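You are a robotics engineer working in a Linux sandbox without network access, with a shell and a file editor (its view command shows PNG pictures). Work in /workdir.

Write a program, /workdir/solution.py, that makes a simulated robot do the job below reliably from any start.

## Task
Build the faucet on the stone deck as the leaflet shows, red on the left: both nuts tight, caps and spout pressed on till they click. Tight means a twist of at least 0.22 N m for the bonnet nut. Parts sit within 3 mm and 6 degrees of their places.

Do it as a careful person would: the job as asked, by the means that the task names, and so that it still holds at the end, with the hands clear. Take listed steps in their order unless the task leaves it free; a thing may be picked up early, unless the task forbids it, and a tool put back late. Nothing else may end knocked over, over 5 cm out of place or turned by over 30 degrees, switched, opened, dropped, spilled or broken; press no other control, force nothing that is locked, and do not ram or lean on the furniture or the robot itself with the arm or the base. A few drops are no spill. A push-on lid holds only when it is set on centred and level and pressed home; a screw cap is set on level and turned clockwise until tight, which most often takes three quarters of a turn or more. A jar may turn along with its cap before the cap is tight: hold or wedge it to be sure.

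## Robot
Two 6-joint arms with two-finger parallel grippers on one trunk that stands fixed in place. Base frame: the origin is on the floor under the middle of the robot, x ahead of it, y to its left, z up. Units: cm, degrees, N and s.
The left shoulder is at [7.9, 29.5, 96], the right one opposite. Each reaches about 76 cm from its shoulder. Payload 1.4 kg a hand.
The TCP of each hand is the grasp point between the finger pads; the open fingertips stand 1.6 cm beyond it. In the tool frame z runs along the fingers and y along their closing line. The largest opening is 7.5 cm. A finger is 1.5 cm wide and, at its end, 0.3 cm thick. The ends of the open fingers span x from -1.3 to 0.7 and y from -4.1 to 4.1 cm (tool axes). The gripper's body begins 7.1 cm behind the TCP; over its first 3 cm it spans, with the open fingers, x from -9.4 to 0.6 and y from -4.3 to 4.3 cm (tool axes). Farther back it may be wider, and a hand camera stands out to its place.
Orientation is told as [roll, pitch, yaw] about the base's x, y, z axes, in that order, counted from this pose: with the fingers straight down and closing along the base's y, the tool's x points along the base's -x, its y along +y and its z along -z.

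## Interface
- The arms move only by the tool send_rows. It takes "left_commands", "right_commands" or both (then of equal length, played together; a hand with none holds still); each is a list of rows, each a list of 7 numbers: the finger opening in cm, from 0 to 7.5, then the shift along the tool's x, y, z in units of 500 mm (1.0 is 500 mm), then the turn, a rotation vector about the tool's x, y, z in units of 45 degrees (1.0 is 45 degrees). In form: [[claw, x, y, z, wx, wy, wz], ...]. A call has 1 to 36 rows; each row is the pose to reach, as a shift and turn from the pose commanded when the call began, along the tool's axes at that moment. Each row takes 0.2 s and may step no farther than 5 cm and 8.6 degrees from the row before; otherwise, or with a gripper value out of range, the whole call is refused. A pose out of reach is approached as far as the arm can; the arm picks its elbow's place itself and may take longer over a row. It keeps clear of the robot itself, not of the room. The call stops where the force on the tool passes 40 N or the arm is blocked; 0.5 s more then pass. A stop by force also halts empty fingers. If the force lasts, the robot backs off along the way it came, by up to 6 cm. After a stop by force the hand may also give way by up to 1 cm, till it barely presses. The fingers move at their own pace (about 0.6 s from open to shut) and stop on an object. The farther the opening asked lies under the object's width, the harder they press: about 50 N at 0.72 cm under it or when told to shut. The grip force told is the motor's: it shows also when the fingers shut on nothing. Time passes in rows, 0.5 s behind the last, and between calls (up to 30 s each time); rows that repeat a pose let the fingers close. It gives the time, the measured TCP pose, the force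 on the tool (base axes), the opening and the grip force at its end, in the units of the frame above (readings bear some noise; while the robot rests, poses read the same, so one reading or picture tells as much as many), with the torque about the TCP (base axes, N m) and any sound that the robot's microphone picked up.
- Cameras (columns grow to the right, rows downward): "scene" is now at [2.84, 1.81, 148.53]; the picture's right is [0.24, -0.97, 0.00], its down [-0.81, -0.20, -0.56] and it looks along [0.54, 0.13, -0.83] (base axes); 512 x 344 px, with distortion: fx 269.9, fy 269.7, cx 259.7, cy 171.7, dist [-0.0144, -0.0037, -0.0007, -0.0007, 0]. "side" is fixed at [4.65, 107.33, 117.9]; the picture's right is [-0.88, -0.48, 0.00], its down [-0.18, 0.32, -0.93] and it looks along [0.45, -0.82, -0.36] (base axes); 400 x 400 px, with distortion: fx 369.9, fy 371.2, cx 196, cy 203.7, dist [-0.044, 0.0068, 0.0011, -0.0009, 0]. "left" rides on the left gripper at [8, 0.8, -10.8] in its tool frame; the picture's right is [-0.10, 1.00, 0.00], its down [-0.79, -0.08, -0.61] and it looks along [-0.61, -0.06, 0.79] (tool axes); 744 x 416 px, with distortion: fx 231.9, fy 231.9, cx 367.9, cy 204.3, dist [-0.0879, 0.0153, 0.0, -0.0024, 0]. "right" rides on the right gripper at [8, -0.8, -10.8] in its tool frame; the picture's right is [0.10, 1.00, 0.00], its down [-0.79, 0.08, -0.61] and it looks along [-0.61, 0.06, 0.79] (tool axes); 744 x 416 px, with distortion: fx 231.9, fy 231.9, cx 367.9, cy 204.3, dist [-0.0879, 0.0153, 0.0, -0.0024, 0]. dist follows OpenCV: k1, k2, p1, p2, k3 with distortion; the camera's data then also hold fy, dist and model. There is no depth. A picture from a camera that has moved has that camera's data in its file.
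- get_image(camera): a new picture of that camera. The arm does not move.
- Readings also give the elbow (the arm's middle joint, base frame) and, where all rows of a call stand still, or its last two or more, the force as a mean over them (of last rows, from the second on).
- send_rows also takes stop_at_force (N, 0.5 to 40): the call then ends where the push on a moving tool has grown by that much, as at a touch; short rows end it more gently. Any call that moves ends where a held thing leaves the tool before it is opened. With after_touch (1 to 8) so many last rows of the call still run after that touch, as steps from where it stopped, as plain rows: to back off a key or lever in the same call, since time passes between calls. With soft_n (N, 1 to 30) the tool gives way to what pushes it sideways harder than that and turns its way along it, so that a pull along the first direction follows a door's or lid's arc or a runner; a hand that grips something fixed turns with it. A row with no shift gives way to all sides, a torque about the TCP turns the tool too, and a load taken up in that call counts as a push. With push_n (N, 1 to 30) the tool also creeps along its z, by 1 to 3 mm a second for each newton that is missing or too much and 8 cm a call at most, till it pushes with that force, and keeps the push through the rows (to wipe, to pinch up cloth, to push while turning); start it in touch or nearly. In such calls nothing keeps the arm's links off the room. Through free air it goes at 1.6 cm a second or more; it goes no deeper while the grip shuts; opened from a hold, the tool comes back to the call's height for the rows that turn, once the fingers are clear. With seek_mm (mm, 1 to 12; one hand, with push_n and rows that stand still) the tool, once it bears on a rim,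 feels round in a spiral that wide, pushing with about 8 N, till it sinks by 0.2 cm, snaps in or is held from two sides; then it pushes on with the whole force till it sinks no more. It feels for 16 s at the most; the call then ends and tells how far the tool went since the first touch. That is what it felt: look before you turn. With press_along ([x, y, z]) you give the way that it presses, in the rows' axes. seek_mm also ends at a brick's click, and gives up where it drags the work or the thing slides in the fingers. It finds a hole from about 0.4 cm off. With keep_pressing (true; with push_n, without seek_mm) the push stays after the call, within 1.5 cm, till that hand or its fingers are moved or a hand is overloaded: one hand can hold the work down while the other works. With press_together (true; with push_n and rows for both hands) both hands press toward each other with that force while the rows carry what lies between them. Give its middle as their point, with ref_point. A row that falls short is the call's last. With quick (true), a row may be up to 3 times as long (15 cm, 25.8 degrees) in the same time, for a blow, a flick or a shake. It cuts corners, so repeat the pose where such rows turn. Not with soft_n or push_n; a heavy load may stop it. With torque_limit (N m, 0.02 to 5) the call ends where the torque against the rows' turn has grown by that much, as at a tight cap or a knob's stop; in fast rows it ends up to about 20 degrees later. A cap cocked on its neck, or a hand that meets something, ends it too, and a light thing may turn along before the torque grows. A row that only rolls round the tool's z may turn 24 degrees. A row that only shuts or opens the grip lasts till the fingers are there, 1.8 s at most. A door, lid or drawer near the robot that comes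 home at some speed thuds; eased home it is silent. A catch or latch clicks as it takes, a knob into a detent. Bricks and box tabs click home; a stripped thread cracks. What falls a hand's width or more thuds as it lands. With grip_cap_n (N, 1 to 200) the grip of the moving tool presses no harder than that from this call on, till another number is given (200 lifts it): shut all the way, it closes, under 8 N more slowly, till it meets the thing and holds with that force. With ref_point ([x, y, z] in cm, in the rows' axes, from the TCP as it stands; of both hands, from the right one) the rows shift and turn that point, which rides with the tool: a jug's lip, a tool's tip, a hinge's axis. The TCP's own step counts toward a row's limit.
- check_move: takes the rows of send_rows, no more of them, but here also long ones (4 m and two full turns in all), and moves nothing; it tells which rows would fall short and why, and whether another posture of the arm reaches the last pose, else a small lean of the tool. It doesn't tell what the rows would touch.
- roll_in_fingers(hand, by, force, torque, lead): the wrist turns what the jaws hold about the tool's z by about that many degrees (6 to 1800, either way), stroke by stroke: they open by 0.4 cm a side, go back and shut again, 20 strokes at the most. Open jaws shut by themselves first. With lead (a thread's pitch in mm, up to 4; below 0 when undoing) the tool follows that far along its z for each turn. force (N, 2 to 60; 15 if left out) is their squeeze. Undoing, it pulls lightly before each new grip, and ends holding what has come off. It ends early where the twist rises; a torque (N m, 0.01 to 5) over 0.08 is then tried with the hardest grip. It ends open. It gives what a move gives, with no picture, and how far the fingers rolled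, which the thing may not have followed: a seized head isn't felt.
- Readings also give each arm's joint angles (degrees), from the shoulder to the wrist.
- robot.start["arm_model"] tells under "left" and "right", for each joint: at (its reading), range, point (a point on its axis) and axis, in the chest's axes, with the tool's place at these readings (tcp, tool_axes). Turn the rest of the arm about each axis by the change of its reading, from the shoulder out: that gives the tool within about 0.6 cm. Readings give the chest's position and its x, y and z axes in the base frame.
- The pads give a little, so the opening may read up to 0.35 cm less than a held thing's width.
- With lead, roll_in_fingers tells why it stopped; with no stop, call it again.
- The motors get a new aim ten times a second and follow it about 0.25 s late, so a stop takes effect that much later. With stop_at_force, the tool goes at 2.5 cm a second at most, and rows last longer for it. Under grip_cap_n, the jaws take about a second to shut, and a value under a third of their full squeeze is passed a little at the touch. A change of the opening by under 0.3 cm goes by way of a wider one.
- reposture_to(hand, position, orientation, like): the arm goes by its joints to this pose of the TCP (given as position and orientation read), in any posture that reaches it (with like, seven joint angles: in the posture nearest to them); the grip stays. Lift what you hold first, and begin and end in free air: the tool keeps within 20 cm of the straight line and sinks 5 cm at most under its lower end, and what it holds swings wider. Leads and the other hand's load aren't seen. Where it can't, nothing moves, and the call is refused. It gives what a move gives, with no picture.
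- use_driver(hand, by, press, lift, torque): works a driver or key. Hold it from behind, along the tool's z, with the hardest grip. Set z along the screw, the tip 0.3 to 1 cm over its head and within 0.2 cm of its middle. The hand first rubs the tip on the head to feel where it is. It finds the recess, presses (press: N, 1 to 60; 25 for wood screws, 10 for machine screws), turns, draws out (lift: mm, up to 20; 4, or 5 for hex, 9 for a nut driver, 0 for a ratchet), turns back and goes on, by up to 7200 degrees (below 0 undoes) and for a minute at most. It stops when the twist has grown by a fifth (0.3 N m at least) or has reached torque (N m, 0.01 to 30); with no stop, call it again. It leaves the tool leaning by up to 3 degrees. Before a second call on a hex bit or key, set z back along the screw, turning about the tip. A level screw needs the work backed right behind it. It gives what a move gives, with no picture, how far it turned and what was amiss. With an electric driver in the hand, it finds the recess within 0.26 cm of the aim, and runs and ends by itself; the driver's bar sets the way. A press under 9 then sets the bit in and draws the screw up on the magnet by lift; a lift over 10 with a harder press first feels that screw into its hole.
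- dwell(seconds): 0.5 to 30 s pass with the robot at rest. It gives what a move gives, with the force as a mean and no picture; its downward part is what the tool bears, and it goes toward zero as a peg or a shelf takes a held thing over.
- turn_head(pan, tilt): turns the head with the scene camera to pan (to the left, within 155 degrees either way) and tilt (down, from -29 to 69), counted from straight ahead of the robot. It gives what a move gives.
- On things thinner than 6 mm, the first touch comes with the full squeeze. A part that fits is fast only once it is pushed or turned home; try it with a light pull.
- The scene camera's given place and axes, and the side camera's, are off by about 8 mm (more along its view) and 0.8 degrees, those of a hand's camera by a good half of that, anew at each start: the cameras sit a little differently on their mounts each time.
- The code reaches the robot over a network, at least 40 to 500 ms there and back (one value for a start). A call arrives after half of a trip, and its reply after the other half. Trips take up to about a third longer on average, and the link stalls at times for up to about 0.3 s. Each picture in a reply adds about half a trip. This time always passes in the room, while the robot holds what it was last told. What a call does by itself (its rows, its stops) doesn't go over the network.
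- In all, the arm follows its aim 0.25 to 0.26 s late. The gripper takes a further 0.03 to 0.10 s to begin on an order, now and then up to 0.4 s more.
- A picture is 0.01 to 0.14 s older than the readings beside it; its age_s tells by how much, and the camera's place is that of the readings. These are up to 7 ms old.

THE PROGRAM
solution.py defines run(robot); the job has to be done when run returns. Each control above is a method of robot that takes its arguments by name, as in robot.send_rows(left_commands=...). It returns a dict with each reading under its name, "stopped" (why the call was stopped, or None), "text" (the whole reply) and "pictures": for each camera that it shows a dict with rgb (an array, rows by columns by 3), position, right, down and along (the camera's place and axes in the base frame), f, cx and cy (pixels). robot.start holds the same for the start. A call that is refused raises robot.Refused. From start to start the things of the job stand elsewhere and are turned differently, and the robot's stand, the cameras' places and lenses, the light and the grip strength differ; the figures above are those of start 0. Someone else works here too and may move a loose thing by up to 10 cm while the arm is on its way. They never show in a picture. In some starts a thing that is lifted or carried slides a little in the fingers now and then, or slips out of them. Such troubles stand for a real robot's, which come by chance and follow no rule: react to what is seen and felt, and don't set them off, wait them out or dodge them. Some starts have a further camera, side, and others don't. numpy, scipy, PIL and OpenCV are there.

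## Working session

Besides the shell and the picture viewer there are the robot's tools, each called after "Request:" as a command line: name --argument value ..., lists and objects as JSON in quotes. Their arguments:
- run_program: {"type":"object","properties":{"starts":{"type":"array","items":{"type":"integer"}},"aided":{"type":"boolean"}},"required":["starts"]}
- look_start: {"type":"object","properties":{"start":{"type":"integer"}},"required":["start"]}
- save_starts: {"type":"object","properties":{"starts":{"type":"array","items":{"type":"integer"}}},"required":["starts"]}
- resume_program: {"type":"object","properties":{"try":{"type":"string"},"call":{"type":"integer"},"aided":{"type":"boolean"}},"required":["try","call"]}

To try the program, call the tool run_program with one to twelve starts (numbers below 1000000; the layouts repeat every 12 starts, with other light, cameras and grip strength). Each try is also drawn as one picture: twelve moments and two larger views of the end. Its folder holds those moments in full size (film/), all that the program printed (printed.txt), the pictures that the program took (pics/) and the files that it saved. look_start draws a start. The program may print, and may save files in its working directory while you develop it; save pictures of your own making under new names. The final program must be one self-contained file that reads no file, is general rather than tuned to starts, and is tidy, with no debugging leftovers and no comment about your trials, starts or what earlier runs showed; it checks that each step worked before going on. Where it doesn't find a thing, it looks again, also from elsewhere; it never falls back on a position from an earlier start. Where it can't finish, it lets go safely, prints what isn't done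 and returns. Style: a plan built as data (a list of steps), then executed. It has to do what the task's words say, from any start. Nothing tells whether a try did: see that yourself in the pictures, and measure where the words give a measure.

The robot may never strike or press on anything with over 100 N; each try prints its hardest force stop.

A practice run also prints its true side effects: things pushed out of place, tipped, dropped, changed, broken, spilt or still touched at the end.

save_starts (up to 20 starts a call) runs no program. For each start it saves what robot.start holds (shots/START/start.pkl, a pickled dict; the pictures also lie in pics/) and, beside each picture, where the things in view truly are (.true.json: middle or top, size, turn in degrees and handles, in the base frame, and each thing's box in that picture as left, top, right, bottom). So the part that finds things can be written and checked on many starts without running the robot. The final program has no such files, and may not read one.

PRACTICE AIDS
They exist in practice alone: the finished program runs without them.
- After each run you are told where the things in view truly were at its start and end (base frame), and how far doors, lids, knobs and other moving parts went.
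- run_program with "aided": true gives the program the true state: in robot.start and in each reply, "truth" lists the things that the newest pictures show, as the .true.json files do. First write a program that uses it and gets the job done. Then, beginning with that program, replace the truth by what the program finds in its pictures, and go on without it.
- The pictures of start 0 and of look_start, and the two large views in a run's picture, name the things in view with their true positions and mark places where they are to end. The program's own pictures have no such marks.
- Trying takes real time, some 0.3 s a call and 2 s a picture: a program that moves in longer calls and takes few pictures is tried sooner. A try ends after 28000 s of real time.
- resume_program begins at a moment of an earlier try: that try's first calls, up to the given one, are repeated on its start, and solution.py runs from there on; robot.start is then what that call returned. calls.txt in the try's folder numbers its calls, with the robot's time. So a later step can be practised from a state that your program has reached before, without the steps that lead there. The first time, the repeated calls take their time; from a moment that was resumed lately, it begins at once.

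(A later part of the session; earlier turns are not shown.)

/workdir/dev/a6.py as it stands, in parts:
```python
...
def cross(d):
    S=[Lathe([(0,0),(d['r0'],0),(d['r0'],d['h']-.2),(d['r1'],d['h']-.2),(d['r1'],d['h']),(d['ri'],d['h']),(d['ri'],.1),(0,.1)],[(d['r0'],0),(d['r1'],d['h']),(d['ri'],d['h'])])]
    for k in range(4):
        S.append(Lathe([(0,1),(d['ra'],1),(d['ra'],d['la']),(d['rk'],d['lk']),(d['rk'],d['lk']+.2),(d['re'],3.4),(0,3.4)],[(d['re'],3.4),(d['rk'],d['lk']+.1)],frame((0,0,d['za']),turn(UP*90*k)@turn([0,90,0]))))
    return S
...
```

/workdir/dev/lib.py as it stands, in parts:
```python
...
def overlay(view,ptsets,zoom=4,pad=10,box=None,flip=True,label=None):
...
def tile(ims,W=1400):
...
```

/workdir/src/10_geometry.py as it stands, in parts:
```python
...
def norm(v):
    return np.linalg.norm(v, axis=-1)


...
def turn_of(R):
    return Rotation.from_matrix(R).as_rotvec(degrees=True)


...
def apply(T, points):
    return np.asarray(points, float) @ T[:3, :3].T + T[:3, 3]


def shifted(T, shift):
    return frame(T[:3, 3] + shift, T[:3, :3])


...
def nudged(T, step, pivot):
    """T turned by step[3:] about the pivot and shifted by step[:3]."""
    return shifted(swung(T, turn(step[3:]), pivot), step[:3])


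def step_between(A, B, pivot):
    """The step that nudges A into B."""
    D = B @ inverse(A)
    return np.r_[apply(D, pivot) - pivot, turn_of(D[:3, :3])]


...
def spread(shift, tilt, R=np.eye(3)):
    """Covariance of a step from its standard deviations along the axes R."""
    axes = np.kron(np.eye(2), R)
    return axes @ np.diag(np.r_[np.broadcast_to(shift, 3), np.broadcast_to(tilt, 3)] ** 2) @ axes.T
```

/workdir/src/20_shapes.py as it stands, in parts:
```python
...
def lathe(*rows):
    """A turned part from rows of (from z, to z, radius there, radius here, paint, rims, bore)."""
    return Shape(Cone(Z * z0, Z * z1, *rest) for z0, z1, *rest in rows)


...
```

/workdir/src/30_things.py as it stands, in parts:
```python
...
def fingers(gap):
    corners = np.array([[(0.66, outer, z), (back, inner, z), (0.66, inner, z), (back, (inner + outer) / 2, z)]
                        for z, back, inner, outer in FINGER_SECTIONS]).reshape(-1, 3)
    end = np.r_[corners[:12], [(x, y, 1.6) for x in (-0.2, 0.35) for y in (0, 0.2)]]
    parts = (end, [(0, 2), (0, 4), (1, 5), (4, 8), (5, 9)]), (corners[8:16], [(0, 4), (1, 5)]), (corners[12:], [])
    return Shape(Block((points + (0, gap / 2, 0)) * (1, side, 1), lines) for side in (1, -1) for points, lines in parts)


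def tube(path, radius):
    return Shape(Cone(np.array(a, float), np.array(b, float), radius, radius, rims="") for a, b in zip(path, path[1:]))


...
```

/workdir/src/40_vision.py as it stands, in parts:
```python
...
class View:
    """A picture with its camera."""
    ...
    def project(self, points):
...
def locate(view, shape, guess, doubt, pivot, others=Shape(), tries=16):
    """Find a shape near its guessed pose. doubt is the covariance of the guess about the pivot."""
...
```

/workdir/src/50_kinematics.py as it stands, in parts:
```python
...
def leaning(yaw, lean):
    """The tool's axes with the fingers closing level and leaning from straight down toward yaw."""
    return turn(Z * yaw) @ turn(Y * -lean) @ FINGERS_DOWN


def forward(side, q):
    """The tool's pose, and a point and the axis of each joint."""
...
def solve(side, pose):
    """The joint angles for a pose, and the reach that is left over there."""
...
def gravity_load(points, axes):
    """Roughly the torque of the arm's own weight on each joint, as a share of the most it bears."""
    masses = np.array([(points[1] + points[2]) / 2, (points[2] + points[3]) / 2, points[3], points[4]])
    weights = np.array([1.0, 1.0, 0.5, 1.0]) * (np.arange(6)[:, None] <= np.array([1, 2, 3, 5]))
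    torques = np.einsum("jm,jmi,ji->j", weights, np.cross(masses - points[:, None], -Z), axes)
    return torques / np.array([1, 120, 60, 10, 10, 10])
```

```bash
cd /workdir && ls src && tail -45 src/30_things.py
```

```text
10_geometry.py
20_shapes.py
30_things.py
40_vision.py
50_kinematics.py
        + lathe((0, 3.1, 0.83, 0.83, "", "fh")).moved(on_post("guide", 0)))


# A finger's sections in the tool frame: z, its back in x, its inner and outer face in y.
FINGER_SECTIONS = [(1.35, -0.48, 0.0, 0.24), (0.05, -1.62, 0.0, 0.47), (-1.05, -2.34, 0.0, 0.66),
                   (-4.65, -5.95, 0.31, 2.14), (-7.1, -8.8, 0.31, 2.6)]


def fingers(gap):
    corners = np.array([[(0.66, outer, z), (back, inner, z), (0.66, inner, z), (back, (inner + outer) / 2, z)]
                        for z, back, inner, outer in FINGER_SECTIONS]).reshape(-1, 3)
    end = np.r_[corners[:12], [(x, y, 1.6) for x in (-0.2, 0.35) for y in (0, 0.2)]]
    parts = (end, [(0, 2), (0, 4), (1, 5), (4, 8), (5, 9)]), (corners[8:16], [(0, 4), (1, 5)]), (corners[12:], [])
    return Shape(Block((points + (0, gap / 2, 0)) * (1, side, 1), lines) for side in (1, -1) for points, lines in parts)


def tube(path, radius):
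    return Shape(Cone(np.array(a, float), np.array(b, float), radius, radius, rims="") for a, b in zip(path, path[1:]))


def cartridge(colour):
    return lathe((0, 2.1, 0.97, 0.97, "white", "f"), (2.1, 2.35, 1.3, 1.3, "", "fh"),
                 (2.35, 4.87, 0.8, 0.8, colour, "fh"), (4.87, 7.8, 0.43, 0.43, "brass", "h"))


def index_cap(colour):
    return lathe((0, 0.9, 1.0, 1.0, "", "f"), (0.9, 1.5, 1.1, 1.1, colour, "fh"))


def cross_handle():
    shape = lathe((0, 1.9, 1.1, 1.1, "", "f"), (1.9, 2.2, 1.25, 1.25, "", "fh", 0.45))
    arm = Shape([Cone(np.array([1.1, 0, 1.5]), np.array([2.4, 0, 1.5]), 0.45, 0.45, rims=""),
                 Cone(np.array([2.4, 0, 1.5]), np.array([3.4, 0, 1.5]), 0.69, 0.69, rims="h")])
    for yaw in (0, 90, 180, 270):
        shape += arm.moved(upright((0, 0, 0), yaw))
    return shape


NUT = lathe((0, 1.8, 1.8, 1.8, "brass", "fh", 0.84))
TALL_BASE = lathe((0, 3.3, 2.7, 2.7, "", "f"), (3.3, 4.7, 2.7, 1.35, "", "h", 0.88))
GASKET = lathe((0, 0.5, 2.65, 2.65, "dark", "fh", 0.85))
LOW_BASE = lathe((0, 1.1, 2.55, 2.55, "", "fh"), (1.1, 2.1, 2.55, 1.65, "", "h", 0.83))
ROD = lathe((0, 9.5, 0.3, 0.3, "", "h"))
ROD_CAP = lathe((0, 0.86, 0.73, 0.73, "", "f"), (0.86, 2.2, 0.9, 0.9, "white", "fh"))
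CROSS_HANDLE = cross_handle()
```

```bash
cd /workdir && cat > src/60_belief.py <<'E'


# ----------------------------------------------------------------------------------------------
# Belief: one Kalman filter over the arms' errors, the cameras' mounts and the poses of things.
# ----------------------------------------------------------------------------------------------

def carry(T):
    """Turns a step about the origin of the frame T into one about the origin that T is given from."""
    R = T[:3, :3]
    return np.block([[R, np.radians(np.cross(T[:3, 3], R.T).T)], [np.zeros((3, 3)), R]])


@dataclass
class Estimate:
    """A pose, and its step about the origin for an error in each unknown."""
    pose: np.ndarray
    sway: np.ndarray

    def __matmul__(self, other):
        if isinstance(other, Estimate):
            return Estimate(self.pose @ other.pose, self.sway + carry(self.pose) @ other.sway)
        return Estimate(self.pose @ other, self.sway)

    def inverse(self):
        back = inverse(self.pose)
        return Estimate(back, -carry(back) @ self.sway)

    def about(self, pivot):
        return carry(frame(-pivot)) @ self.sway


class Belief:
    """Each name stands for six unknowns: a pose, or one number for each joint."""

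    def __init__(self, names):
        self.slots = {name: slice(6 * i, 6 * i + 6) for i, name in enumerate(names)}
        self.mean, self.cov = np.zeros(6 * len(names)), np.zeros((6 * len(names),) * 2)
        self.poses = {}

    def pick(self, name):
        return np.eye(len(self.mean))[self.slots[name]]

    def fixed(self, pose):
        return Estimate(pose, np.zeros((6, len(self.mean))))

    def frame(self, name):
        return Estimate(self.poses[name], carry(frame(self.poses[name][:3, 3])) @ self.pick(name))

    def doubt(self, estimate, pivot):
        return estimate.about(pivot) @ self.cov @ estimate.about(pivot).T

    def blur(self, name, noise):
        self.cov[self.slots[name], self.slots[name]] += noise

    def fade(self, name, keep, sigma):
        """Forget part of what is known of these unknowns."""
        slot = self.slots[name]
        self.mean[slot] *= keep
        self.cov[slot] *= keep
        self.cov[:, slot] *= keep
        self.blur(name, np.diag((1 - keep ** 2) * sigma ** 2 * np.ones(6)))

    def assign(self, name, estimate, noise):
        change = np.eye(len(self.mean))
        change[self.slots[name]] = estimate.about(estimate.pose[:3, 3])
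        self.poses[name], self.cov = estimate.pose, change @ self.cov @ change.T
        self.blur(name, noise)

    def learn(self, H, before, step, after):
        """A measurement moved H by step, and narrowed its covariance from before to after."""
        gain = self.cov @ H.T @ np.linalg.inv(before)
        self.cov = self.cov - gain @ (before - after) @ gain.T
        self.cov = (self.cov + self.cov.T) / 2
        change = gain @ step
        self.mean += change
        for name, pose in self.poses.items():
            self.poses[name] = nudged(pose, change[self.slots[name]], pose[:3, 3])
E
cat > src/70_arm.py <<'E'


# ----------------------------------------------------------------------------------------------
# An arm. Poses handed to it are true poses: it takes out what is known of its own errors.
# ----------------------------------------------------------------------------------------------

FRICTION = np.array([0.05, 0.2, 0.2, 0.5, 0.35, 0.4])  # at least this far a joint trails its aim
SLACK = 0.1                                            # what a move adds to a joint's error
FULLY_OPEN = 7.5


class Arm:
    UNKNOWNS = ("offset", "flex", "slack", "mount")

    def __init__(self, robot, belief, side):
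        self.robot, self.belief, self.side = robot, belief, side
        self.q = np.zeros(6)
        self.take(robot.start)
        self.aim, self.claw = self.read, min(self.gap, FULLY_OPEN)
        belief.fade((side, "offset"), 0.0, 1.3)
        belief.fade((side, "flex"), 0.0, 0.8)

    def take(self, reply):
        side = self.side
        axes = Rotation.from_euler("xyz", reply[side + "_orientation"], degrees=True).as_matrix() @ FINGERS_DOWN
        self.read, self.gap = frame(reply[side + "_position"], axes), reply[side + "_finger_gap"]
        self.force, self.torque = np.array(reply[side + "_ft_force"]), np.array(reply[side + "_ft_torque"])
        before, self.q = self.q, solve(side, self.read)[0]
        self.belief.fade((side, "slack"), math.exp(-norm(self.q - before) / 15), SLACK)

    def errors(self, q):
        """How the joints' errors at this posture follow from the unknowns."""
        offset, flex, slack = (self.belief.pick((self.side, name)) for name in self.UNKNOWNS[:3])
        return offset + gravity_load(*forward(self.side, q)[1:])[:, None] * flex + slack

    def hand(self):
        errors = self.errors(self.q)
        pose, points, axes = forward(self.side, self.q + errors @ self.belief.mean)
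        return Estimate(pose, np.c_[np.radians(np.cross(points, axes)), axes].T @ errors)

    def camera(self):
        return self.hand() @ self.belief.frame((self.side, "mount"))

    def joints_for(self, pose):
        q = solve(self.side, pose)[0]
        return q - self.errors(q) @ self.belief.mean

    def play(self, aims, **options):
        """Send poses, as the motors count them, as rows."""
        for first in range(0, len(aims), 36):
            batch = aims[first:first + 36]
            steps = [inverse(self.aim) @ aim for aim in batch]
            rows = [[float(v) for v in (self.claw, *step[:3, 3] / 50, *turn_of(step[:3, :3]) / 45)] for step in steps]
            reply = self.robot.send_rows(**{self.side + "_commands": rows}, **options)
            self.take(reply)
            if reply["stopped"] or "push_n" in options or "now the measured one" in reply["text"]:
                self.aim = self.read
                break
            self.aim = batch[-1]
        return reply

    def follow(self, postures, pace=4.5, **options):
        """Pass through joint postures, easing off and in, at up to pace cm a row."""
        aims = [self.aim] + [forward(self.side, q)[0] for q in postures]
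        steps = np.array([step_between(a, b, a[:3, 3]) for a, b in zip(aims, aims[1:])])
        marks = np.r_[0, np.cumsum(np.maximum(norm(steps[:, :3]) / pace, norm(steps[:, 3:]) / 8) + 1e-6)]
        count = math.ceil(marks[-1] + min(marks[-1], 2))
        speeds = np.minimum(np.minimum(np.arange(count), np.arange(count)[::-1]) / 3 + 1 / 3, 1)
        rows = []
        for mark in np.cumsum(speeds) / speeds.sum() * marks[-1]:
            i = min(np.searchsorted(marks, mark), len(steps)) - 1
            rows.append(nudged(aims[i], steps[i] * (mark - marks[i]) / (marks[i + 1] - marks[i]), aims[i][:3, 3]))
        return self.play(rows, **options)

    def lead(self, miss):
        """How far beyond its goal each joint has to be aimed, to get there against its friction."""
        lead = solve(self.side, self.aim)[0] - self.q
        return np.where(abs(miss) > 0.01, np.sign(miss) * np.maximum(np.sign(miss) * lead, FRICTION), lead)

    def glide(self, goal, pace=2.5, **options):
        """Move in a straight line."""
        start = self.hand().pose
        step = step_between(start, goal, start[:3, 3])
        count = math.ceil(max(norm(step[:3]) / 3, norm(step[3:]) / 8) + 1e-6)
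        path = np.array([self.joints_for(nudged(start, step * k / count, start[:3, 3])) for k in range(count + 1)])
        moves = np.diff(path, axis=0)
        leads = self.lead(moves[0]) if count == 1 else np.sign(moves) * FRICTION
        return self.follow(path[1:] + leads, pace, **options)
E
cat > dev/build.sh <<'E'
#!/bin/bash
# usage: dev/build.sh extra.py ...   -> solution.py
cd /workdir && cat src/*.py "$@" > solution.py && python3 -m py_compile solution.py && wc -l solution.py
E
chmod +x dev/build.sh
cat > dev/x1.py <<'E'


def best_step(arm, goal, point):
    pose, points, axes = forward(arm.side, arm.q)
    spot = apply(pose, point)
    J = np.c_[np.radians(np.cross(axes, spot - points)), axes].T
    weight = 1 / np.array([0.02, 0.02, 0.08, 0.8, 0.8, 1.5])
    A, b = J * weight[:, None], step_between(pose, goal, spot) * weight
    lead = solve(arm.side, arm.aim)[0] - arm.q
    best = None
    for free in itertools.product((0, 1), repeat=6):
        free = np.array(free)
        step = np.linalg.solve((A * free).T @ (A * free) + np.eye(6) * 0.5, (A * free).T @ b)
        unsure = np.where(np.sign(step) * lead > FRICTION * 0.9, 0.3 * abs(step), 0.25 * FRICTION + 0.3 * abs(step)) * free
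        cost = norm(A @ step - b) ** 2 + ((A * unsure) ** 2).sum()
        if best is None or cost < best[0]: best = cost, step
    return best[1]


def run(robot):
    np.set_printoptions(precision=2, suppress=True, linewidth=200)
    import pickle
    belief = Belief([(s, n) for s in SIDES for n in Arm.UNKNOWNS])
    arm = Arm(robot, belief, "left"); rng = np.random.default_rng(1); log = []
    point = np.array([1.5, 0, 2.0])
    for trial in range(16):
        mode = trial % 2
        if mode == 0: home = frame((rng.uniform(50, 62), rng.uniform(15, 45), 97), leaning(rng.uniform(-20, 20), rng.uniform(35, 45))); ds = rng.normal(0, 0.15, (2, 3)) * (1, 1, 0)
        arm.glide(shifted(home, Z * 5), 4.5); arm.glide(home); goal = home
        for d in (ds[0], ds[1] - 0.3 * Z, -0.5 * Z):
            goal = shifted(goal, d); out = []
            for k in range(4):
                miss = arm.joints_for(goal) - arm.q if mode == 0 else best_step(arm, goal, point)
                q0, l0 = arm.q, solve("left", arm.aim)[0]
                arm.play([forward("left", arm.q + miss + arm.lead(miss))[0]])
                e = apply(arm.read, point) - apply(goal, point); out.append(e)
                log.append((mode, q0, l0, solve("left", arm.aim)[0], arm.q, e))
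                if norm(e[:2]) < 0.025: break
            print(mode, *out, turn_of(arm.read[:3, :3] @ goal[:3, :3].T))
    pickle.dump(log, open("log.pkl", "wb"))
    print("\n" * 40)
E
dev/build.sh dev/x1.py
```

```text
806 solution.py
```

Request:
run_program --starts '[10,6]'

```text
start 10: the program ran to its end; ended at 217 s after 214 calls; force stops 0; side effects: none; picture: runs/008_start10/film.png
truly, at the start (base frame, cm): faucet deck middle [52.5, 17.6, 80.2], turned -85.0 degrees; red cartridge middle [50.1, 63.2, 77.9], turned 125.0 degrees; tall handle base middle [36.9, 28.0, 76.3], turned 0.0 degrees; cross handle middle [63.6, 45.7, 75.3], turned 30.0 degrees; blue cartridge middle [29.3, -33.2, 77.9], turned -51.0 degrees; tall handle base middle [35.8, 18.8, 76.3], turned 9.0 degrees; cross handle middle [33.1, 5.7, 75.1], turned -53.0 degrees; spout gasket middle [55.0, 53.5, 75.5], turned -90.0 degrees; low spout base middle [39.1, 53.9, 75.4], turned 12.0 degrees; lift rod middle [40.5, -22.5, 79.1], turned -90.0 degrees; bonnet nut middle [45.6, 39.4, 75.3], turned -75.0 degrees; red index cap middle [32.3, 63.7, 74.8], turned -54.0 degrees; bonnet nut middle [47.4, -13.1, 75.3], turned -7.0 degrees; blue index cap middle [42.0, -18.9, 75.1], turned 76.0 degrees; gooseneck spout middle [52.3, -22.0, 81.4], turned -90.0 degrees; white rod cap middle [44.1, -32.5, 75.1], turned 162.0 degrees
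truly, at the end (base frame, cm): faucet deck middle [52.5, 17.6, 80.2], turned -85.0 degrees; red cartridge middle [50.1, 63.2, 77.9], turned 125.0 degrees; tall handle base middle [36.9, 28.0, 76.3], turned 0.0 degrees; cross handle middle [63.6, 45.7, 75.3], turned 30.0 degrees; blue cartridge middle [29.3, -33.2, 77.9], turned -51.0 degrees; tall handle base middle [35.8, 18.8, 76.3], turned 9.0 degrees; cross handle middle [33.1, 5.7, 75.1], turned -53.0 degrees; spout gasket middle [55.0, 53.5, 75.5], turned -90.0 degrees; low spout base middle [39.1, 53.9, 75.4], turned 12.0 degrees; lift rod middle [40.5, -22.5, 79.1], turned -90.0 degrees; bonnet nut middle [45.6, 39.4, 75.3], turned -75.0 degrees; red index cap middle [32.3, 63.7, 74.8], turned -54.0 degrees; bonnet nut middle [47.4, -13.1, 75.3], turned -7.0 degrees; blue index cap middle [42.0, -18.9, 75.1], turned 76.0 degrees; gooseneck spout middle [52.3, -22.0, 81.4], turned -90.0 degrees; white rod cap middle [44.1, -32.5, 75.1], turned 162.0 degrees
04 -0.12] [0.1  0.01 0.09] [0.05 0.01 0.05] [-0.16 -0.   -0.2 ] [0.1  0.25 0.36]
1 [0.05 0.08 0.1 ] [-0.07 -0.12 -0.1 ] [0.06 0.05 0.06] [-0.28 -0.07 -0.38] [0.02 1.05 0.43]
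0 [ 0.07 -0.    0.09] [-0.08 -0.14 -0.46] [ 0.06  0.   -0.14] [ 0.09 -0.05  0.09] [-0.02 -0.1  -0.1 ]
0 [-0.2  -0.16 -0.01] [-0.05  0.05 -0.25] [ 0.05 -0.18 -0.19] [-0.06 -0.03  0.03] [-0.06  0.11 -0.07]
0 [-0.24 -0.01 -0.34] [ 0.12  0.03 -0.22] [ 0.16 -0.04  0.1 ] [-0.07 -0.03 -0.  ] [ 0.03  0.2  -0.1 ]
1 [0.33 0.06 0.39] [-0.15 -0.08 -0.33] [-0.03 -0.03 -0.16] [0.04 0.15 0.16] [ 0.27 -0.55  0.44]
1 [-0.25 -0.14 -0.25] [ 0.17 -0.04  0.24] [-0.3   0.14 -0.44] [ 0.02 -0.02  0.02] [ 0.18 -0.23  0.4 ]
1 [0.04 0.06 0.03] [-0.23 -0.05 -0.38] [ 0.09 -0.06  0.16] [-0.25  0.02 -0.28] [ 0.57  0.71 -0.19]
0 [ 0.04 -0.03 -0.16] [ 0.17 -0.05  0.09] [-0.01 -0.06  0.05] [-0.29  0.05 -0.43] [0.11 0.65 0.08]
0 [0.03 0.05 0.16] [-0.1  -0.07 -0.11] [0.15 0.02 0.16] [-0.24 -0.05 -0.16] [-0.29  0.57 -0.21]
0 [-0.12 -0.14  0.09] [-0.06  0.09 -0.24] [ 0.09  0.07 -0.03] [-0.01 -0.06  0.29] [ 0.02 -0.08  0.01]
1 [ 0.08 -0.05  0.29] [ 0.03  0.15 -0.2 ] [ 0.16 -0.13  0.14] [0.   0.04 0.12] [ 0.29 -0.64 -0.77]
1 [-0.28  0.05 -0.14] [0.15 0.05 0.2 ] [-0.37  0.04 -0.59] [ 0.03 -0.03  0.02] [-0.25 -0.35 -0.04]
1 [0.15 0.02 0.22] [-0.11  0.04 -0.28] [ 0.46 -0.09  0.58] [-0.2   0.05 -0.1 ] [0.16 0.76 0.34]
0 [ 0.02 -0.02  0.04] [ 0.12 -0.08 -0.08] [-0.01  0.04  0.08] [-0.17 -0.07 -0.2 ] [-0.05  0.35 -0.1 ]
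0 [-0.04 -0.07  0.11] [0.05 0.06 0.06] [-0.11 -0.02 -0.21] [-0.02 -0.    0.11] [ 0.06  0.07 -0.03]
0 [-0.43 -0.03 -0.12] [ 0.13 -0.01  0.08] [0.12 0.05 0.09] [-0.04  0.11 -0.  ] [ 0.16  0.38 -0.09]
1 [ 0.01 -0.02 -0.14] [-0.37 -0.    0.06]
1 [ 0.04 -0.05 -0.  ] [0.02 0.06 0.  ] [ 0.02 -0.04 -0.01] [ 0.02 -0.05 -0.03] [-0.14 -0.07 -0.43]
1 [0.07 0.05 0.06] [-0.18  0.02 -0.29] [-0.11  0.02 -0.05] [0.05 0.02 0.13] [-0.18  0.23 -0.53]
0 [0.07 0.14 0.12] [-0.02 -0.11  0.01] [-0.21 -0.05 -0.21] [0.04 0.07 0.11] [-0.09 -0.2   0.03]
0 [-0.34 -0.09 -0.16] [ 0.12 -0.05  0.27] [-0.09  0.02 -0.21] [-0.08 -0.11 -0.12] [-0.07  0.1  -0.07]
0 [-0.43 -0.04 -0.53] [ 0.17 -0.02  0.22] [-0.21  0.03 -0.24] [0.05 0.06 0.08] [-0.01 -0.1  -0.01]
1 [0.25 0.06 0.23] [ 0.   -0.02 -0.23] [ 0.07 -0.11  0.56]
1 [ 0.04  0.04 -0.05] [-0.03 -0.06 -0.11] [-0.07  0.03  0.02] [-0.03  0.02  0.2 ] [ 0.52 -0.13  0.35]
1 [0.04 0.04 0.17] [ 0.07 -0.01  0.16] [-0.08 -0.   -0.2 ] [ 0.02 -0.01 -0.  ] [0.11 0.79 0.96]

start 6: the program ran to its end; ended at 211 s after 217 calls; force stops 0; side effects: none; picture: runs/008_start6/film.png
truly, at the start (base frame, cm): faucet deck middle [53.8, 8.1, 80.2], turned -92.0 degrees; red cartridge middle [32.0, 48.6, 78.3], turned 73.0 degrees; tall handle base middle [33.1, 17.4, 76.3], turned 135.0 degrees; cross handle middle [58.2, 30.8, 75.6], turned -152.0 degrees; blue cartridge middle [58.0, -24.6, 78.3], turned 41.0 degrees; tall handle base middle [34.3, -19.7, 76.7], turned -10.0 degrees; cross handle middle [33.4, 6.3, 75.1], turned -66.0 degrees; spout gasket middle [55.0, 43.5, 75.5], turned -90.0 degrees; low spout base middle [40.3, 45.6, 75.4], turned 10.0 degrees; lift rod middle [40.9, -32.4, 79.1], turned -91.0 degrees; bonnet nut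 middle [45.0, 37.0, 75.3], turned 37.0 degrees; red index cap middle [39.1, 55.3, 74.8], turned -152.0 degrees; bonnet nut middle [51.2, -22.3, 75.3], turned -138.0 degrees; blue index cap middle [44.8, -26.2, 75.1], turned 102.0 degrees; gooseneck spout middle [52.8, -32.1, 81.4], turned -91.0 degrees; white rod cap middle [47.8, -41.6, 75.1], turned -178.0 degrees
truly, at the end (base frame, cm): faucet deck middle [53.8, 8.1, 80.2], turned -92.0 degrees; red cartridge middle [32.0, 48.6, 78.3], turned 73.0 degrees; tall handle base middle [33.1, 17.4, 76.3], turned 135.0 degrees; cross handle middle [58.2, 30.8, 75.6], turned -152.0 degrees; blue cartridge middle [58.0, -24.6, 78.3], turned 41.0 degrees; tall handle base middle [34.3, -19.7, 76.7], turned -10.0 degrees; cross handle middle [33.4, 6.3, 75.1], turned -66.0 degrees; spout gasket middle [55.0, 43.5, 75.5], turned -90.0 degrees; low spout base middle [40.3, 45.6, 75.4], turned 10.0 degrees; lift rod middle [40.9, -32.4, 79.1], turned -91.0 degrees; bonnet nut middle [45.0, 37.0, 75.3], turned 37.0 degrees; red index cap middle [39.1, 55.3, 74.8], turned -152.0 degrees; bonnet nut middle [51.2, -22.3, 75.3], turned -138.0 degrees; blue index cap middle [44.8, -26.2, 75.1], turned 102.0 degrees; gooseneck spout middle [52.8, -32.1, 81.4], turned -91.0 degrees; white rod cap middle [47.8, -41.6, 75.1], turned -178.0 degrees
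.01  0.04] [-0.06 -0.03 -0.05] [ 0.19 -0.06  0.12] [-0.   -0.04 -0.14] [0.32 0.71 0.42]
0 [0.17 0.08 0.05] [-0.03 -0.06  0.02] [0.14 0.08 0.16] [-0.16 -0.1  -0.31] [-0.02  0.31 -0.07]
0 [-0.03 -0.04 -0.05] [-0.08  0.12 -0.26] [ 0.08 -0.05  0.11] [-0.08  0.07 -0.14] [ 0.05  0.29 -0.  ]
0 [-0.18 -0.04  0.04] [-0.04  0.05 -0.28] [ 0.12 -0.    0.06] [-0.15 -0.12 -0.12] [-0.09  0.32 -0.04]
1 [ 0.03 -0.01 -0.14] [0.12 0.   0.14] [-0.28  0.04 -0.49] [ 0.12 -0.03  0.23] [ 0.1  -0.73  0.3 ]
1 [-0.03  0.13 -0.01] [-0.11 -0.01 -0.18] [0.2  0.01 0.17] [-0.09  0.03 -0.31] [-0.02  0.31  0.53]
1 [ 0.06 -0.03  0.13] [-0.15  0.08 -0.16] [0.17 0.04 0.2 ] [-0.24  0.03 -0.4 ] [-0.13  1.03  0.52]
0 [0.04 0.03 0.16] [ 0.01  0.05 -0.02] [-0.01 -0.06  0.03] [-0.1   0.13 -0.25] [0.03 0.23 0.07]
0 [-0.   -0.09  0.02] [0.05 0.05 0.05] [-0.16  0.03 -0.29] [-0.05  0.03 -0.06] [0.13 0.14 0.03]
0 [-0.29  0.18 -0.3 ] [ 0.15 -0.02  0.21] [-0.17 -0.04 -0.31] [-0.06  0.05  0.05] [ 0.08  0.03 -0.03]
1 [ 0.09 -0.06  0.06] [ 0.03  0.04 -0.2 ] [ 0.13 -0.03  0.07] [ 0.08  0.03 -0.03] [-0.26 -0.66  0.  ]
1 [-0.08  0.02 -0.31] [-0.1   0.04 -0.2 ] [ 0.29 -0.05  0.39] [-0.11 -0.06 -0.12] [ 0.1  -0.07 -0.73]
1 [0.23 0.05 0.19] [-0.18  0.15 -0.42] [-0.11 -0.03 -0.21] [-0.07  0.09  0.08] [-0.52  0.1   0.35]
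0 [ 0.06  0.06 -0.07] [ 0.04 -0.01  0.04] [-0.05  0.09 -0.07] [0.   0.06 0.04] [0.14 0.08 0.04]
0 [-0.22 -0.   -0.08] [ 0.03 -0.    0.  ] [-0.01  0.01  0.02] [-0.15  0.03  0.17]
0 [-0.32 -0.01 -0.19] [ 0.04  0.01 -0.16] [ 0.07 -0.05  0.06] [0.03 0.   0.06] [-0.07 -0.05  0.03]
1 [ 0.1   0.09 -0.06] [ 0.03 -0.01 -0.05] [-0.05 -0.06 -0.06] [-0.11  0.01 -0.04] [-0.04 -0.25 -0.47]
1 [ 0.09 -0.11  0.17] [-0.02  0.02 -0.07] [-0.09  0.04 -0.09] [0.09 0.03 0.15] [-0.41 -0.21 -0.51]
1 [-0.07 -0.06 -0.06] [ 0.04  0.04 -0.03] [-0.1   0.01 -0.22] [-0.09 -0.02 -0.02] [-0.48  0.69 -0.54]
0 [0.   0.07 0.09] [0.16 0.04 0.1 ] [-0.22 -0.2  -0.28] [-0.16  0.09 -0.18] [0.01 0.29 0.39]
0 [-0.26  0.02 -0.3 ] [-0.08  0.   -0.09] [0.12 0.04 0.09] [-0.26 -0.11 -0.33] [-0.28  0.51  0.13]
0 [-0.18  0.04 -0.08] [-0.05  0.06 -0.06] [ 0.06 -0.06 -0.1 ] [-0.04  0.01 -0.18] [-0.   -0.   -0.01]
1 [0.1  0.06 0.04] [-0.19  0.15 -0.23] [ 0.06 -0.03  0.08] [-0.15  0.01 -0.14] [-0.08 -0.    0.43]
1 [-0.21 -0.04 -0.34] [-0.06  0.01 -0.02] [ 0.11 -0.01  0.18] [-0.2   0.05 -0.16] [-0.36  0.51  0.67]
1 [-0.09 -0.02  0.05] [-0.01  0.03 -0.02] [-0.01  0.03 -0.02] [ 0.02 -0.02 -0.  ] [-0.42  0.71  0.6 ]
```

```bash
cd /workdir && cat > dev/b8.py <<'E'
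import sys; sys.path.insert(0,'dev')
from lib import *
L=pickle.load(open('runs/008_start10/log.pkl','rb'))+pickle.load(open('runs/008_start6/log.pkl','rb'))
q0=np.array([l[1] for l in L]);a0=np.array([l[2] for l in L]);a1=np.array([l[3] for l in L]);q1=np.array([l[4] for l in L])
for i in range(12,30): print('dcmd',a1[i]-a0[i],'dq',q1[i]-q0[i],'lead',a1[i]-q1[i])
im=np.full((520,1560,3),255,np.uint8)
for j in range(6):
  for r,(x,y) in enumerate([(a1[:,j]-q0[:,j],q1[:,j]-q0[:,j]),(a1[:,j]-a0[:,j],q1[:,j]-q0[:,j])]):
    cx,cy=130+260*j,130+260*r
    for k in(-1,0,1): cv2.line(im,(cx-120,cy-80*k),(cx+120,cy-80*k),(210,210,210)); cv2.line(im,(cx+80*k,cy-120),(cx+80*k,cy+120),(210,210,210))
    for u,v in zip(x,y):
        if abs(u)<1.55 and abs(v)<1.55: cv2.circle(im,(int(cx+80*u),int(cy-80*v)),1,(200,0,0),-1)
cv2.imwrite('v/a.png',im)
E
python3 dev/b8.py
```

```text
dcmd [-0.23  0.    0.54  0.    0.    0.52] dq [-0.31 -0.08  0.82  0.11 -0.05  0.8 ] lead [ 0.16 -0.17 -0.23 -0.3  -0.24  0.55]
dcmd [ 0.23  0.84 -0.69  0.   -0.   -1.91] dq [ 0.2   0.05 -0.08 -0.2   0.03 -0.91] lead [ 0.19  0.62 -0.83 -0.11 -0.26 -0.45]
dcmd [ 0.06  0.31 -0.38 -0.    0.   -0.29] dq [-0.07  0.7  -1.3   0.27 -0.05 -0.27] lead [ 0.33  0.23  0.09 -0.37 -0.22 -0.48]
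dcmd [-0.    0.    0.58  0.    0.    2.14] dq [ 0.12  0.26  0.14 -0.12 -0.1   0.89] lead [ 0.21 -0.03  0.53 -0.25 -0.12  0.77]
dcmd [-0.38 -0.65  0.52 -0.    0.    0.  ] dq [-0.25 -0.47  1.06  0.05  0.12  0.44] lead [ 0.09 -0.22 -0.01 -0.3  -0.24  0.34]
dcmd [ 0.26  0.93 -0.71 -0.    0.   -2.  ] dq [ 0.28  0.51 -0.98  0.03 -0.01 -0.99] lead [ 0.07  0.2   0.26 -0.32 -0.23 -0.67]
dcmd [-0.17  0.04  0.4  -0.    0.    0.  ] dq [-0.16 -0.05  0.8  -0.14 -0.   -0.28] lead [ 0.06  0.29 -0.14 -0.18 -0.23 -0.39]
dcmd [ 0.14 -0.   -0.29  0.    0.   -0.  ] dq [ 0.04  0.07 -0.14 -0.06  0.01  0.01] lead [ 0.16  0.22 -0.29 -0.12 -0.24 -0.4 ]
dcmd [ 0.1  -0.52 -0.04 -0.    0.    0.  ] dq [ 0.16 -0.15  0.2  -0.04 -0.02 -0.03] lead [ 0.09 -0.15 -0.53 -0.08 -0.22 -0.37]
dcmd [-0.22 -0.56  0.24 -0.39  0.06 -0.89] dq [-0.26 -0.12  0.14 -0.33  0.09 -0.16] lead [ 0.13 -0.46  0.23 -0.88  0.47 -0.47]
dcmd [ 0.18 -0.26  0.03 -0.06 -0.84 -0.07] dq [ 0.23 -0.47  0.33 -0.36 -0.08 -0.07] lead [ 0.07 -0.25 -0.06 -0.59 -0.3  -0.46]
dcmd [-0.18  0.66 -0.43  1.38  0.7   0.  ] dq [-0.18  0.09  0.02 -0.03  0.15 -0.07] lead [ 0.08  0.32 -0.52  0.82  0.25 -0.39]
dcmd [ 0.13  0.12 -0.32  0.32 -0.7   0.86] dq [ 0.24  0.2  -0.71  0.53 -0.14  0.17] lead [-0.03  0.25 -0.12  0.62 -0.32  0.3 ]
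dcmd [ 0.12 -0.6   1.52 -2.06  0.8   0.01] dq [ 0.06 -0.06  0.83 -0.17  0.08  0.05] lead [ 0.03 -0.29  0.56 -1.27  0.4   0.25]
dcmd [-0.1  -0.09  0.36 -0.77  0.05 -0.7 ] dq [-0.09 -0.05  0.78 -1.24  0.08 -0.01] lead [ 0.01 -0.32  0.15 -0.8   0.37 -0.44]
dcmd [ 0.1  -0.03 -0.76  1.77 -0.75 -0.04] dq [ 0.04 -0.15 -0.46  0.22 -0.16 -0.08] lead [ 0.07 -0.21 -0.15  0.75 -0.22 -0.4 ]
dcmd [0.02 0.52 0.4  0.25 0.7  0.84] dq [-0.11  0.06  0.55  0.4   0.05  0.02] lead [ 0.21  0.25 -0.3   0.6   0.43  0.41]
dcmd [ 0.14  0.15  1.   -2.34  0.08  0.01] dq [ 0.21  0.17  0.34 -0.53  0.14  0.16] lead [ 0.14  0.23  0.36 -1.22  0.37  0.27]
```

View /workdir/v/a.png

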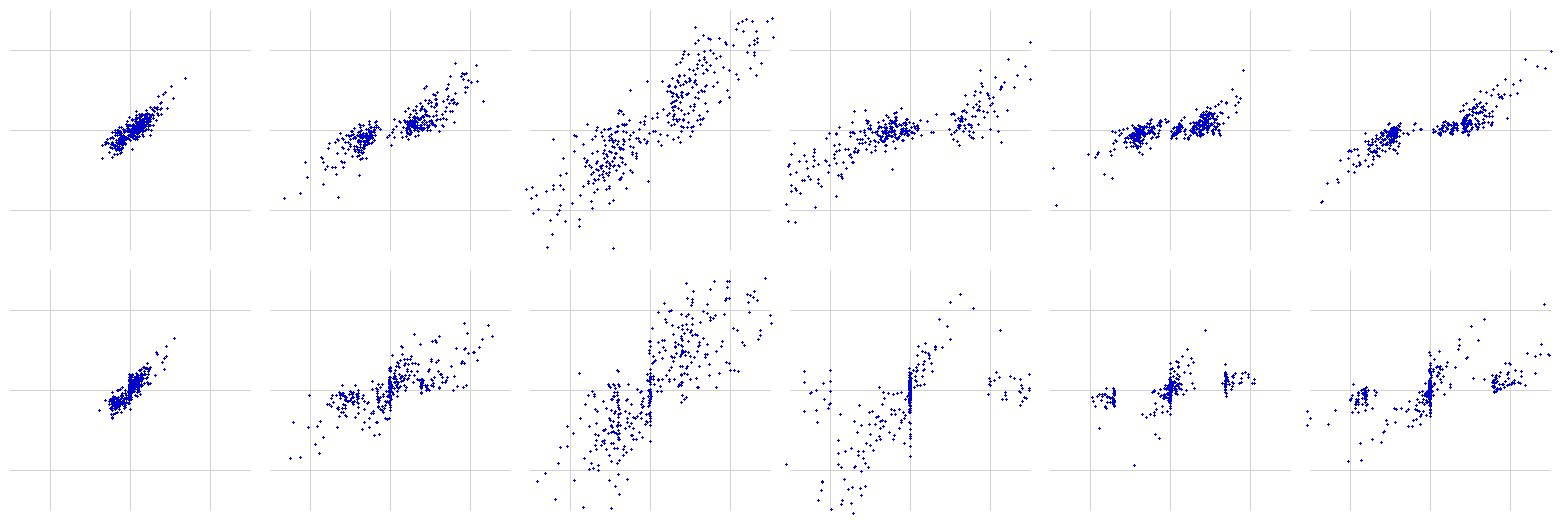

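```bash
cd /workdir && cat > dev/b9.py <<'E'
import sys; sys.path.insert(0,'dev')
from lib import *
for s in (10,6):
  log,_=pickle.load(open(f'runs/007_start{s}/log.pkl','rb'))
  for sd in SIDES:
    A=[];B=[];C=[];Q=[]
    for (name,side,p,R,q,pic,tr,gap,cp,cR,F) in log:
        if side!=sd: continue
        v=View(pic); H=frame(p,R); K=forward(side,q[[0,1,3,4,5,6]])[0]
        M=inverse(H)@v.pose; N=inverse(K)@v.pose
        if not A: M0=M;N0=N
        f=lambda T:np.r_[T[:3,3],turn_of(T[:3,:3])]
        A.append(f(M@inverse(M0)));B.append(f(N@inverse(N0)));C.append(f(inverse(K)@H)); Q.append(solve(side,H)[0]-q[[0,1,3,4,5,6]])
    np.set_printoptions(precision=3)
    print(s,sd,'read->cam',np.std(A,0),'joints->cam',np.std(B,0),'\n   joints->read',np.mean(C,0),np.std(C,0),'\n   q',np.mean(Q,0),np.std(Q,0))
print({k:pic[k] for k in ('position','right','down','along')},N0)
E
python3 dev/b9.py
```

```text
10 left read->cam [0.024 0.033 0.021 0.042 0.044 0.064] joints->cam [0.03  0.038 0.026 0.055 0.051 0.069] 
   joints->read [ 0.005 -0.003 -0.    -0.015  0.004 -0.005] [0.026 0.022 0.019 0.044 0.047 0.038] 
   q [ 0.012 -0.01   0.019 -0.006  0.023  0.014] [0.027 0.044 0.066 0.063 0.044 0.039]
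10 right read->cam [0.159 0.054 0.079 0.149 0.251 0.059] joints->cam [0.157 0.058 0.087 0.141 0.25  0.072] 
   joints->read [-0.009  0.013 -0.002 -0.021 -0.043 -0.032] [0.025 0.014 0.022 0.045 0.041 0.043] 
   q [ 0.007 -0.017  0.035 -0.059 -0.013 -0.026] [0.017 0.066 0.137 0.117 0.04  0.041]
6 left read->cam [0.023 0.049 0.032 0.05  0.042 0.041] joints->cam [0.037 0.062 0.033 0.06  0.056 0.061] 
   joints->read [-0.002 -0.009 -0.006  0.015 -0.002  0.011] [0.037 0.028 0.02  0.044 0.052 0.051] 
   q [ 0.007 -0.004 -0.009  0.014 -0.01  -0.007] [0.035 0.04  0.079 0.056 0.042 0.039]
6 right read->cam [0.009 0.038 0.023 0.037 0.029 0.017] joints->cam [0.035 0.047 0.02  0.036 0.047 0.053] 
   joints->read [-0.004  0.    -0.003 -0.002 -0.006 -0.002] [0.033 0.019 0.018 0.027 0.046 0.058] 
   q [-0.001 -0.003 -0.002  0.004 -0.001 -0.008] [0.032 0.064 0.112 0.074 0.034 0.043]
{'position': array([37.47, 17.24, 86.02]), 'right': array([0.33 , 0.942, 0.061]), 'down': array([ 0.274, -0.157,  0.949]), 'along': array([ 0.903, -0.296, -0.31 ])} [[  0.095  -0.787  -0.609   8.017]
 [  0.995   0.076   0.058  -0.847]
 [  0.001  -0.612   0.791 -10.791]
 [  0.      0.      0.      1.   ]]
```

```bash
cd /workdir && cat > dev/b10.py <<'E'
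import sys; sys.path.insert(0,'dev')
from lib import *
log=pickle.load(open('runs/006_start1/log.pkl','rb')); ims=[]
def crop(v,t,z,flip):
    c=np.array(t['centre']); P=v.project(c+np.array(list(itertools.product((-8,6),(-2,2),(-7.5,7.5)))))
    return overlay(v,[np.zeros((0,2))],z,box=np.r_[P.min(0),P.max(0)],flip=flip)
for i in (12,13):
    name,side,p,R,q,pic,tr=log[i]; t=[t for t in tr if 'goose' in t['name']][0]; ims.append(crop(View(pic),t,2,True))
for s in range(12):
    st=pickle.load(open(f'shots/{s}/start.pkl','rb'))
    if 'side' in st['pictures'] and len(ims)<5:
        t=[t for t in json.load(open(f'shots/{s}/pics/000_side.true.json'))['things'] if 'goose' in t['name']]
        if t: ims.append(crop(View(st['pictures']['side']),t[0],6,False))
cv2.imwrite('v/a.png',tile(ims,1500))
E
python3 dev/b10.py
```

```text
(no output)
```

View /workdir/v/a.png

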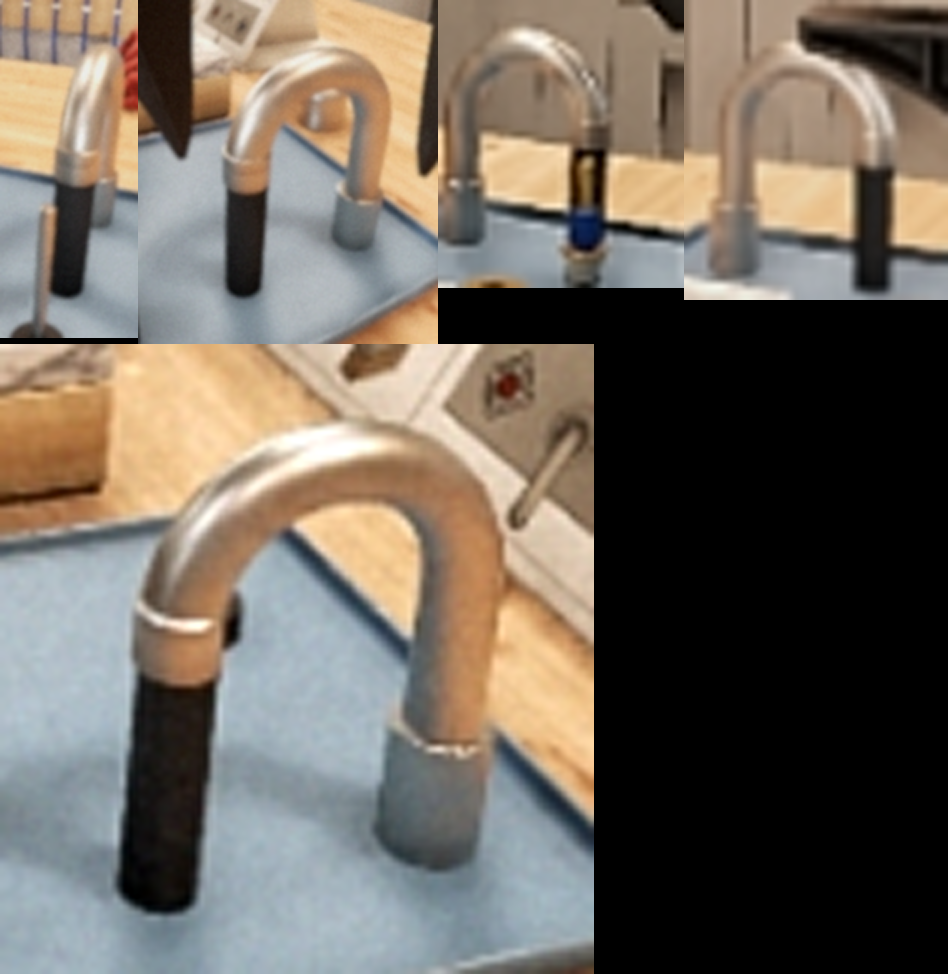

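```bash
cd /workdir && cat >> src/30_things.py <<'E'
SPOUT = (lathe((0, 3.7, 1.4, 1.4, "", "fh"))
         + tube([(0, 0, 3.7)] + [(4.25 * (math.cos(a) - 1), 0, 8.75 + 4.25 * math.sin(a)) for a in np.linspace(0, np.pi, 11)], 1.0)
         + lathe((7.2, 8.7, 1.08, 1.08, "", "fh")).moved(frame((-8.5, 0, 0))))
E
python3 - <<'E'
s=open('/workdir/src/70_arm.py').read()
a=s.index('    def lead(self, miss):')
s=s[:a]+'''    def glide(self, goal, pace=2.5, **options):
        """Move in a straight line."""
        start = self.hand().pose
        step = step_between(start, goal, start[:3, 3])
        count = math.ceil(max(norm(step[:3]) / 3, norm(step[3:]) / 8) + 1e-6)
        line = [nudged(start, step * k / count, start[:3, 3]) for k in range(1, count + 1)]
        return self.follow([self.joints_for(pose) for pose in line], pace, **options)

    def nudge(self, shift, spin=(0, 0, 0), pivot=None, rows=1, rest=0, **options):
        """Move on from the present aim, so that the joints' trailing is kept as it is."""
        hand = self.hand().pose
        moved = [nudged(hand, np.r_[shift, spin] * min(k / rows, 1), hand[:3, 3] if pivot is None else pivot)
                 for k in range(1, rows + rest + 1)]
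        q_aim = solve(self.side, self.aim)[0] - self.joints_for(hand)
        return self.play([forward(self.side, q_aim + self.joints_for(pose))[0] for pose in moved], **options)

    def grip(self, claw, rows=1, **options):
        self.claw = claw
        return self.play([self.aim] * rows, **options)

    def press(self, force, rows, **options):
        down = [float(v) for v in -self.hand().pose[2, :3]]
        return self.play([self.aim] * rows, push_n=force, press_along=down, **options)

    def look(self):
        """A picture from the hand. Its camera's place is the newest reading of the hand's."""
        view = View(self.robot.get_image(camera=self.side)["pictures"][self.side])
        self.moved_to(view.pose @ inverse(CAMERA_MOUNT[self.side]))
        return view
'''
s=s.replace('''        self.read, self.gap = frame(reply[side + "_position"], axes), reply[side + "_finger_gap"]
''','''        self.moved_to(frame(reply[side + "_position"], axes))
        self.gap = reply[side + "_finger_gap"]
''').replace('''        before, self.q = self.q, solve(side, self.read)[0]
        self.belief.fade((side, "slack"), math.exp(-norm(self.q - before) / 15), SLACK)
''','''
    def moved_to(self, read):
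        before, self.read, self.q = self.q, read, solve(self.side, read)[0]
        self.belief.fade((self.side, "slack"), math.exp(-norm(self.q - before) / 15), SLACK)
''').replace('''        belief.fade((side, "flex"), 0.0, 0.8)
''','''        belief.fade((side, "flex"), 0.0, 0.8)
        belief.assign((side, "mount"), belief.fixed(CAMERA_MOUNT[side]), spread(0.42, 0.33))
''').replace('''FRICTION = np.array([0.05, 0.2, 0.2, 0.5, 0.35, 0.4])  # at least this far a joint trails its aim
SLACK = 0.1                                            # what a move adds to a joint's error
''','''SLACK = 0.1  # what a move adds to a joint's error
''')
open('/workdir/src/70_arm.py','w').write(s)
E
python3 - <<'E'
import sys; sys.path.insert(0,'/workdir/dev')
from lib import *
np.set_printoptions(precision=4)
for sd in SIDES:
  M=[]
  for s in (10,6):
    log,_=pickle.load(open(f'/workdir/runs/007_start{s}/log.pkl','rb'))
    M+=[inverse(frame(p,R))@View(pic).pose for (name,side,p,R,q,pic,tr,gap,cp,cR,F) in log if side==sd]
  print(np.median(M,0))
E
```

```text
[[ -0.0972  -0.7872  -0.609    8.0135]
 [  0.9953  -0.0766  -0.0597   0.7718]
 [  0.0002  -0.6119   0.7909 -10.7713]
 [  0.       0.       0.       1.    ]]
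[[  0.0979  -0.7872  -0.6088   8.0303]
 [  0.9952   0.0771   0.0597  -0.7861]
 [  0.0002  -0.6119   0.791  -10.791 ]
 [  0.       0.       0.       1.    ]]
```

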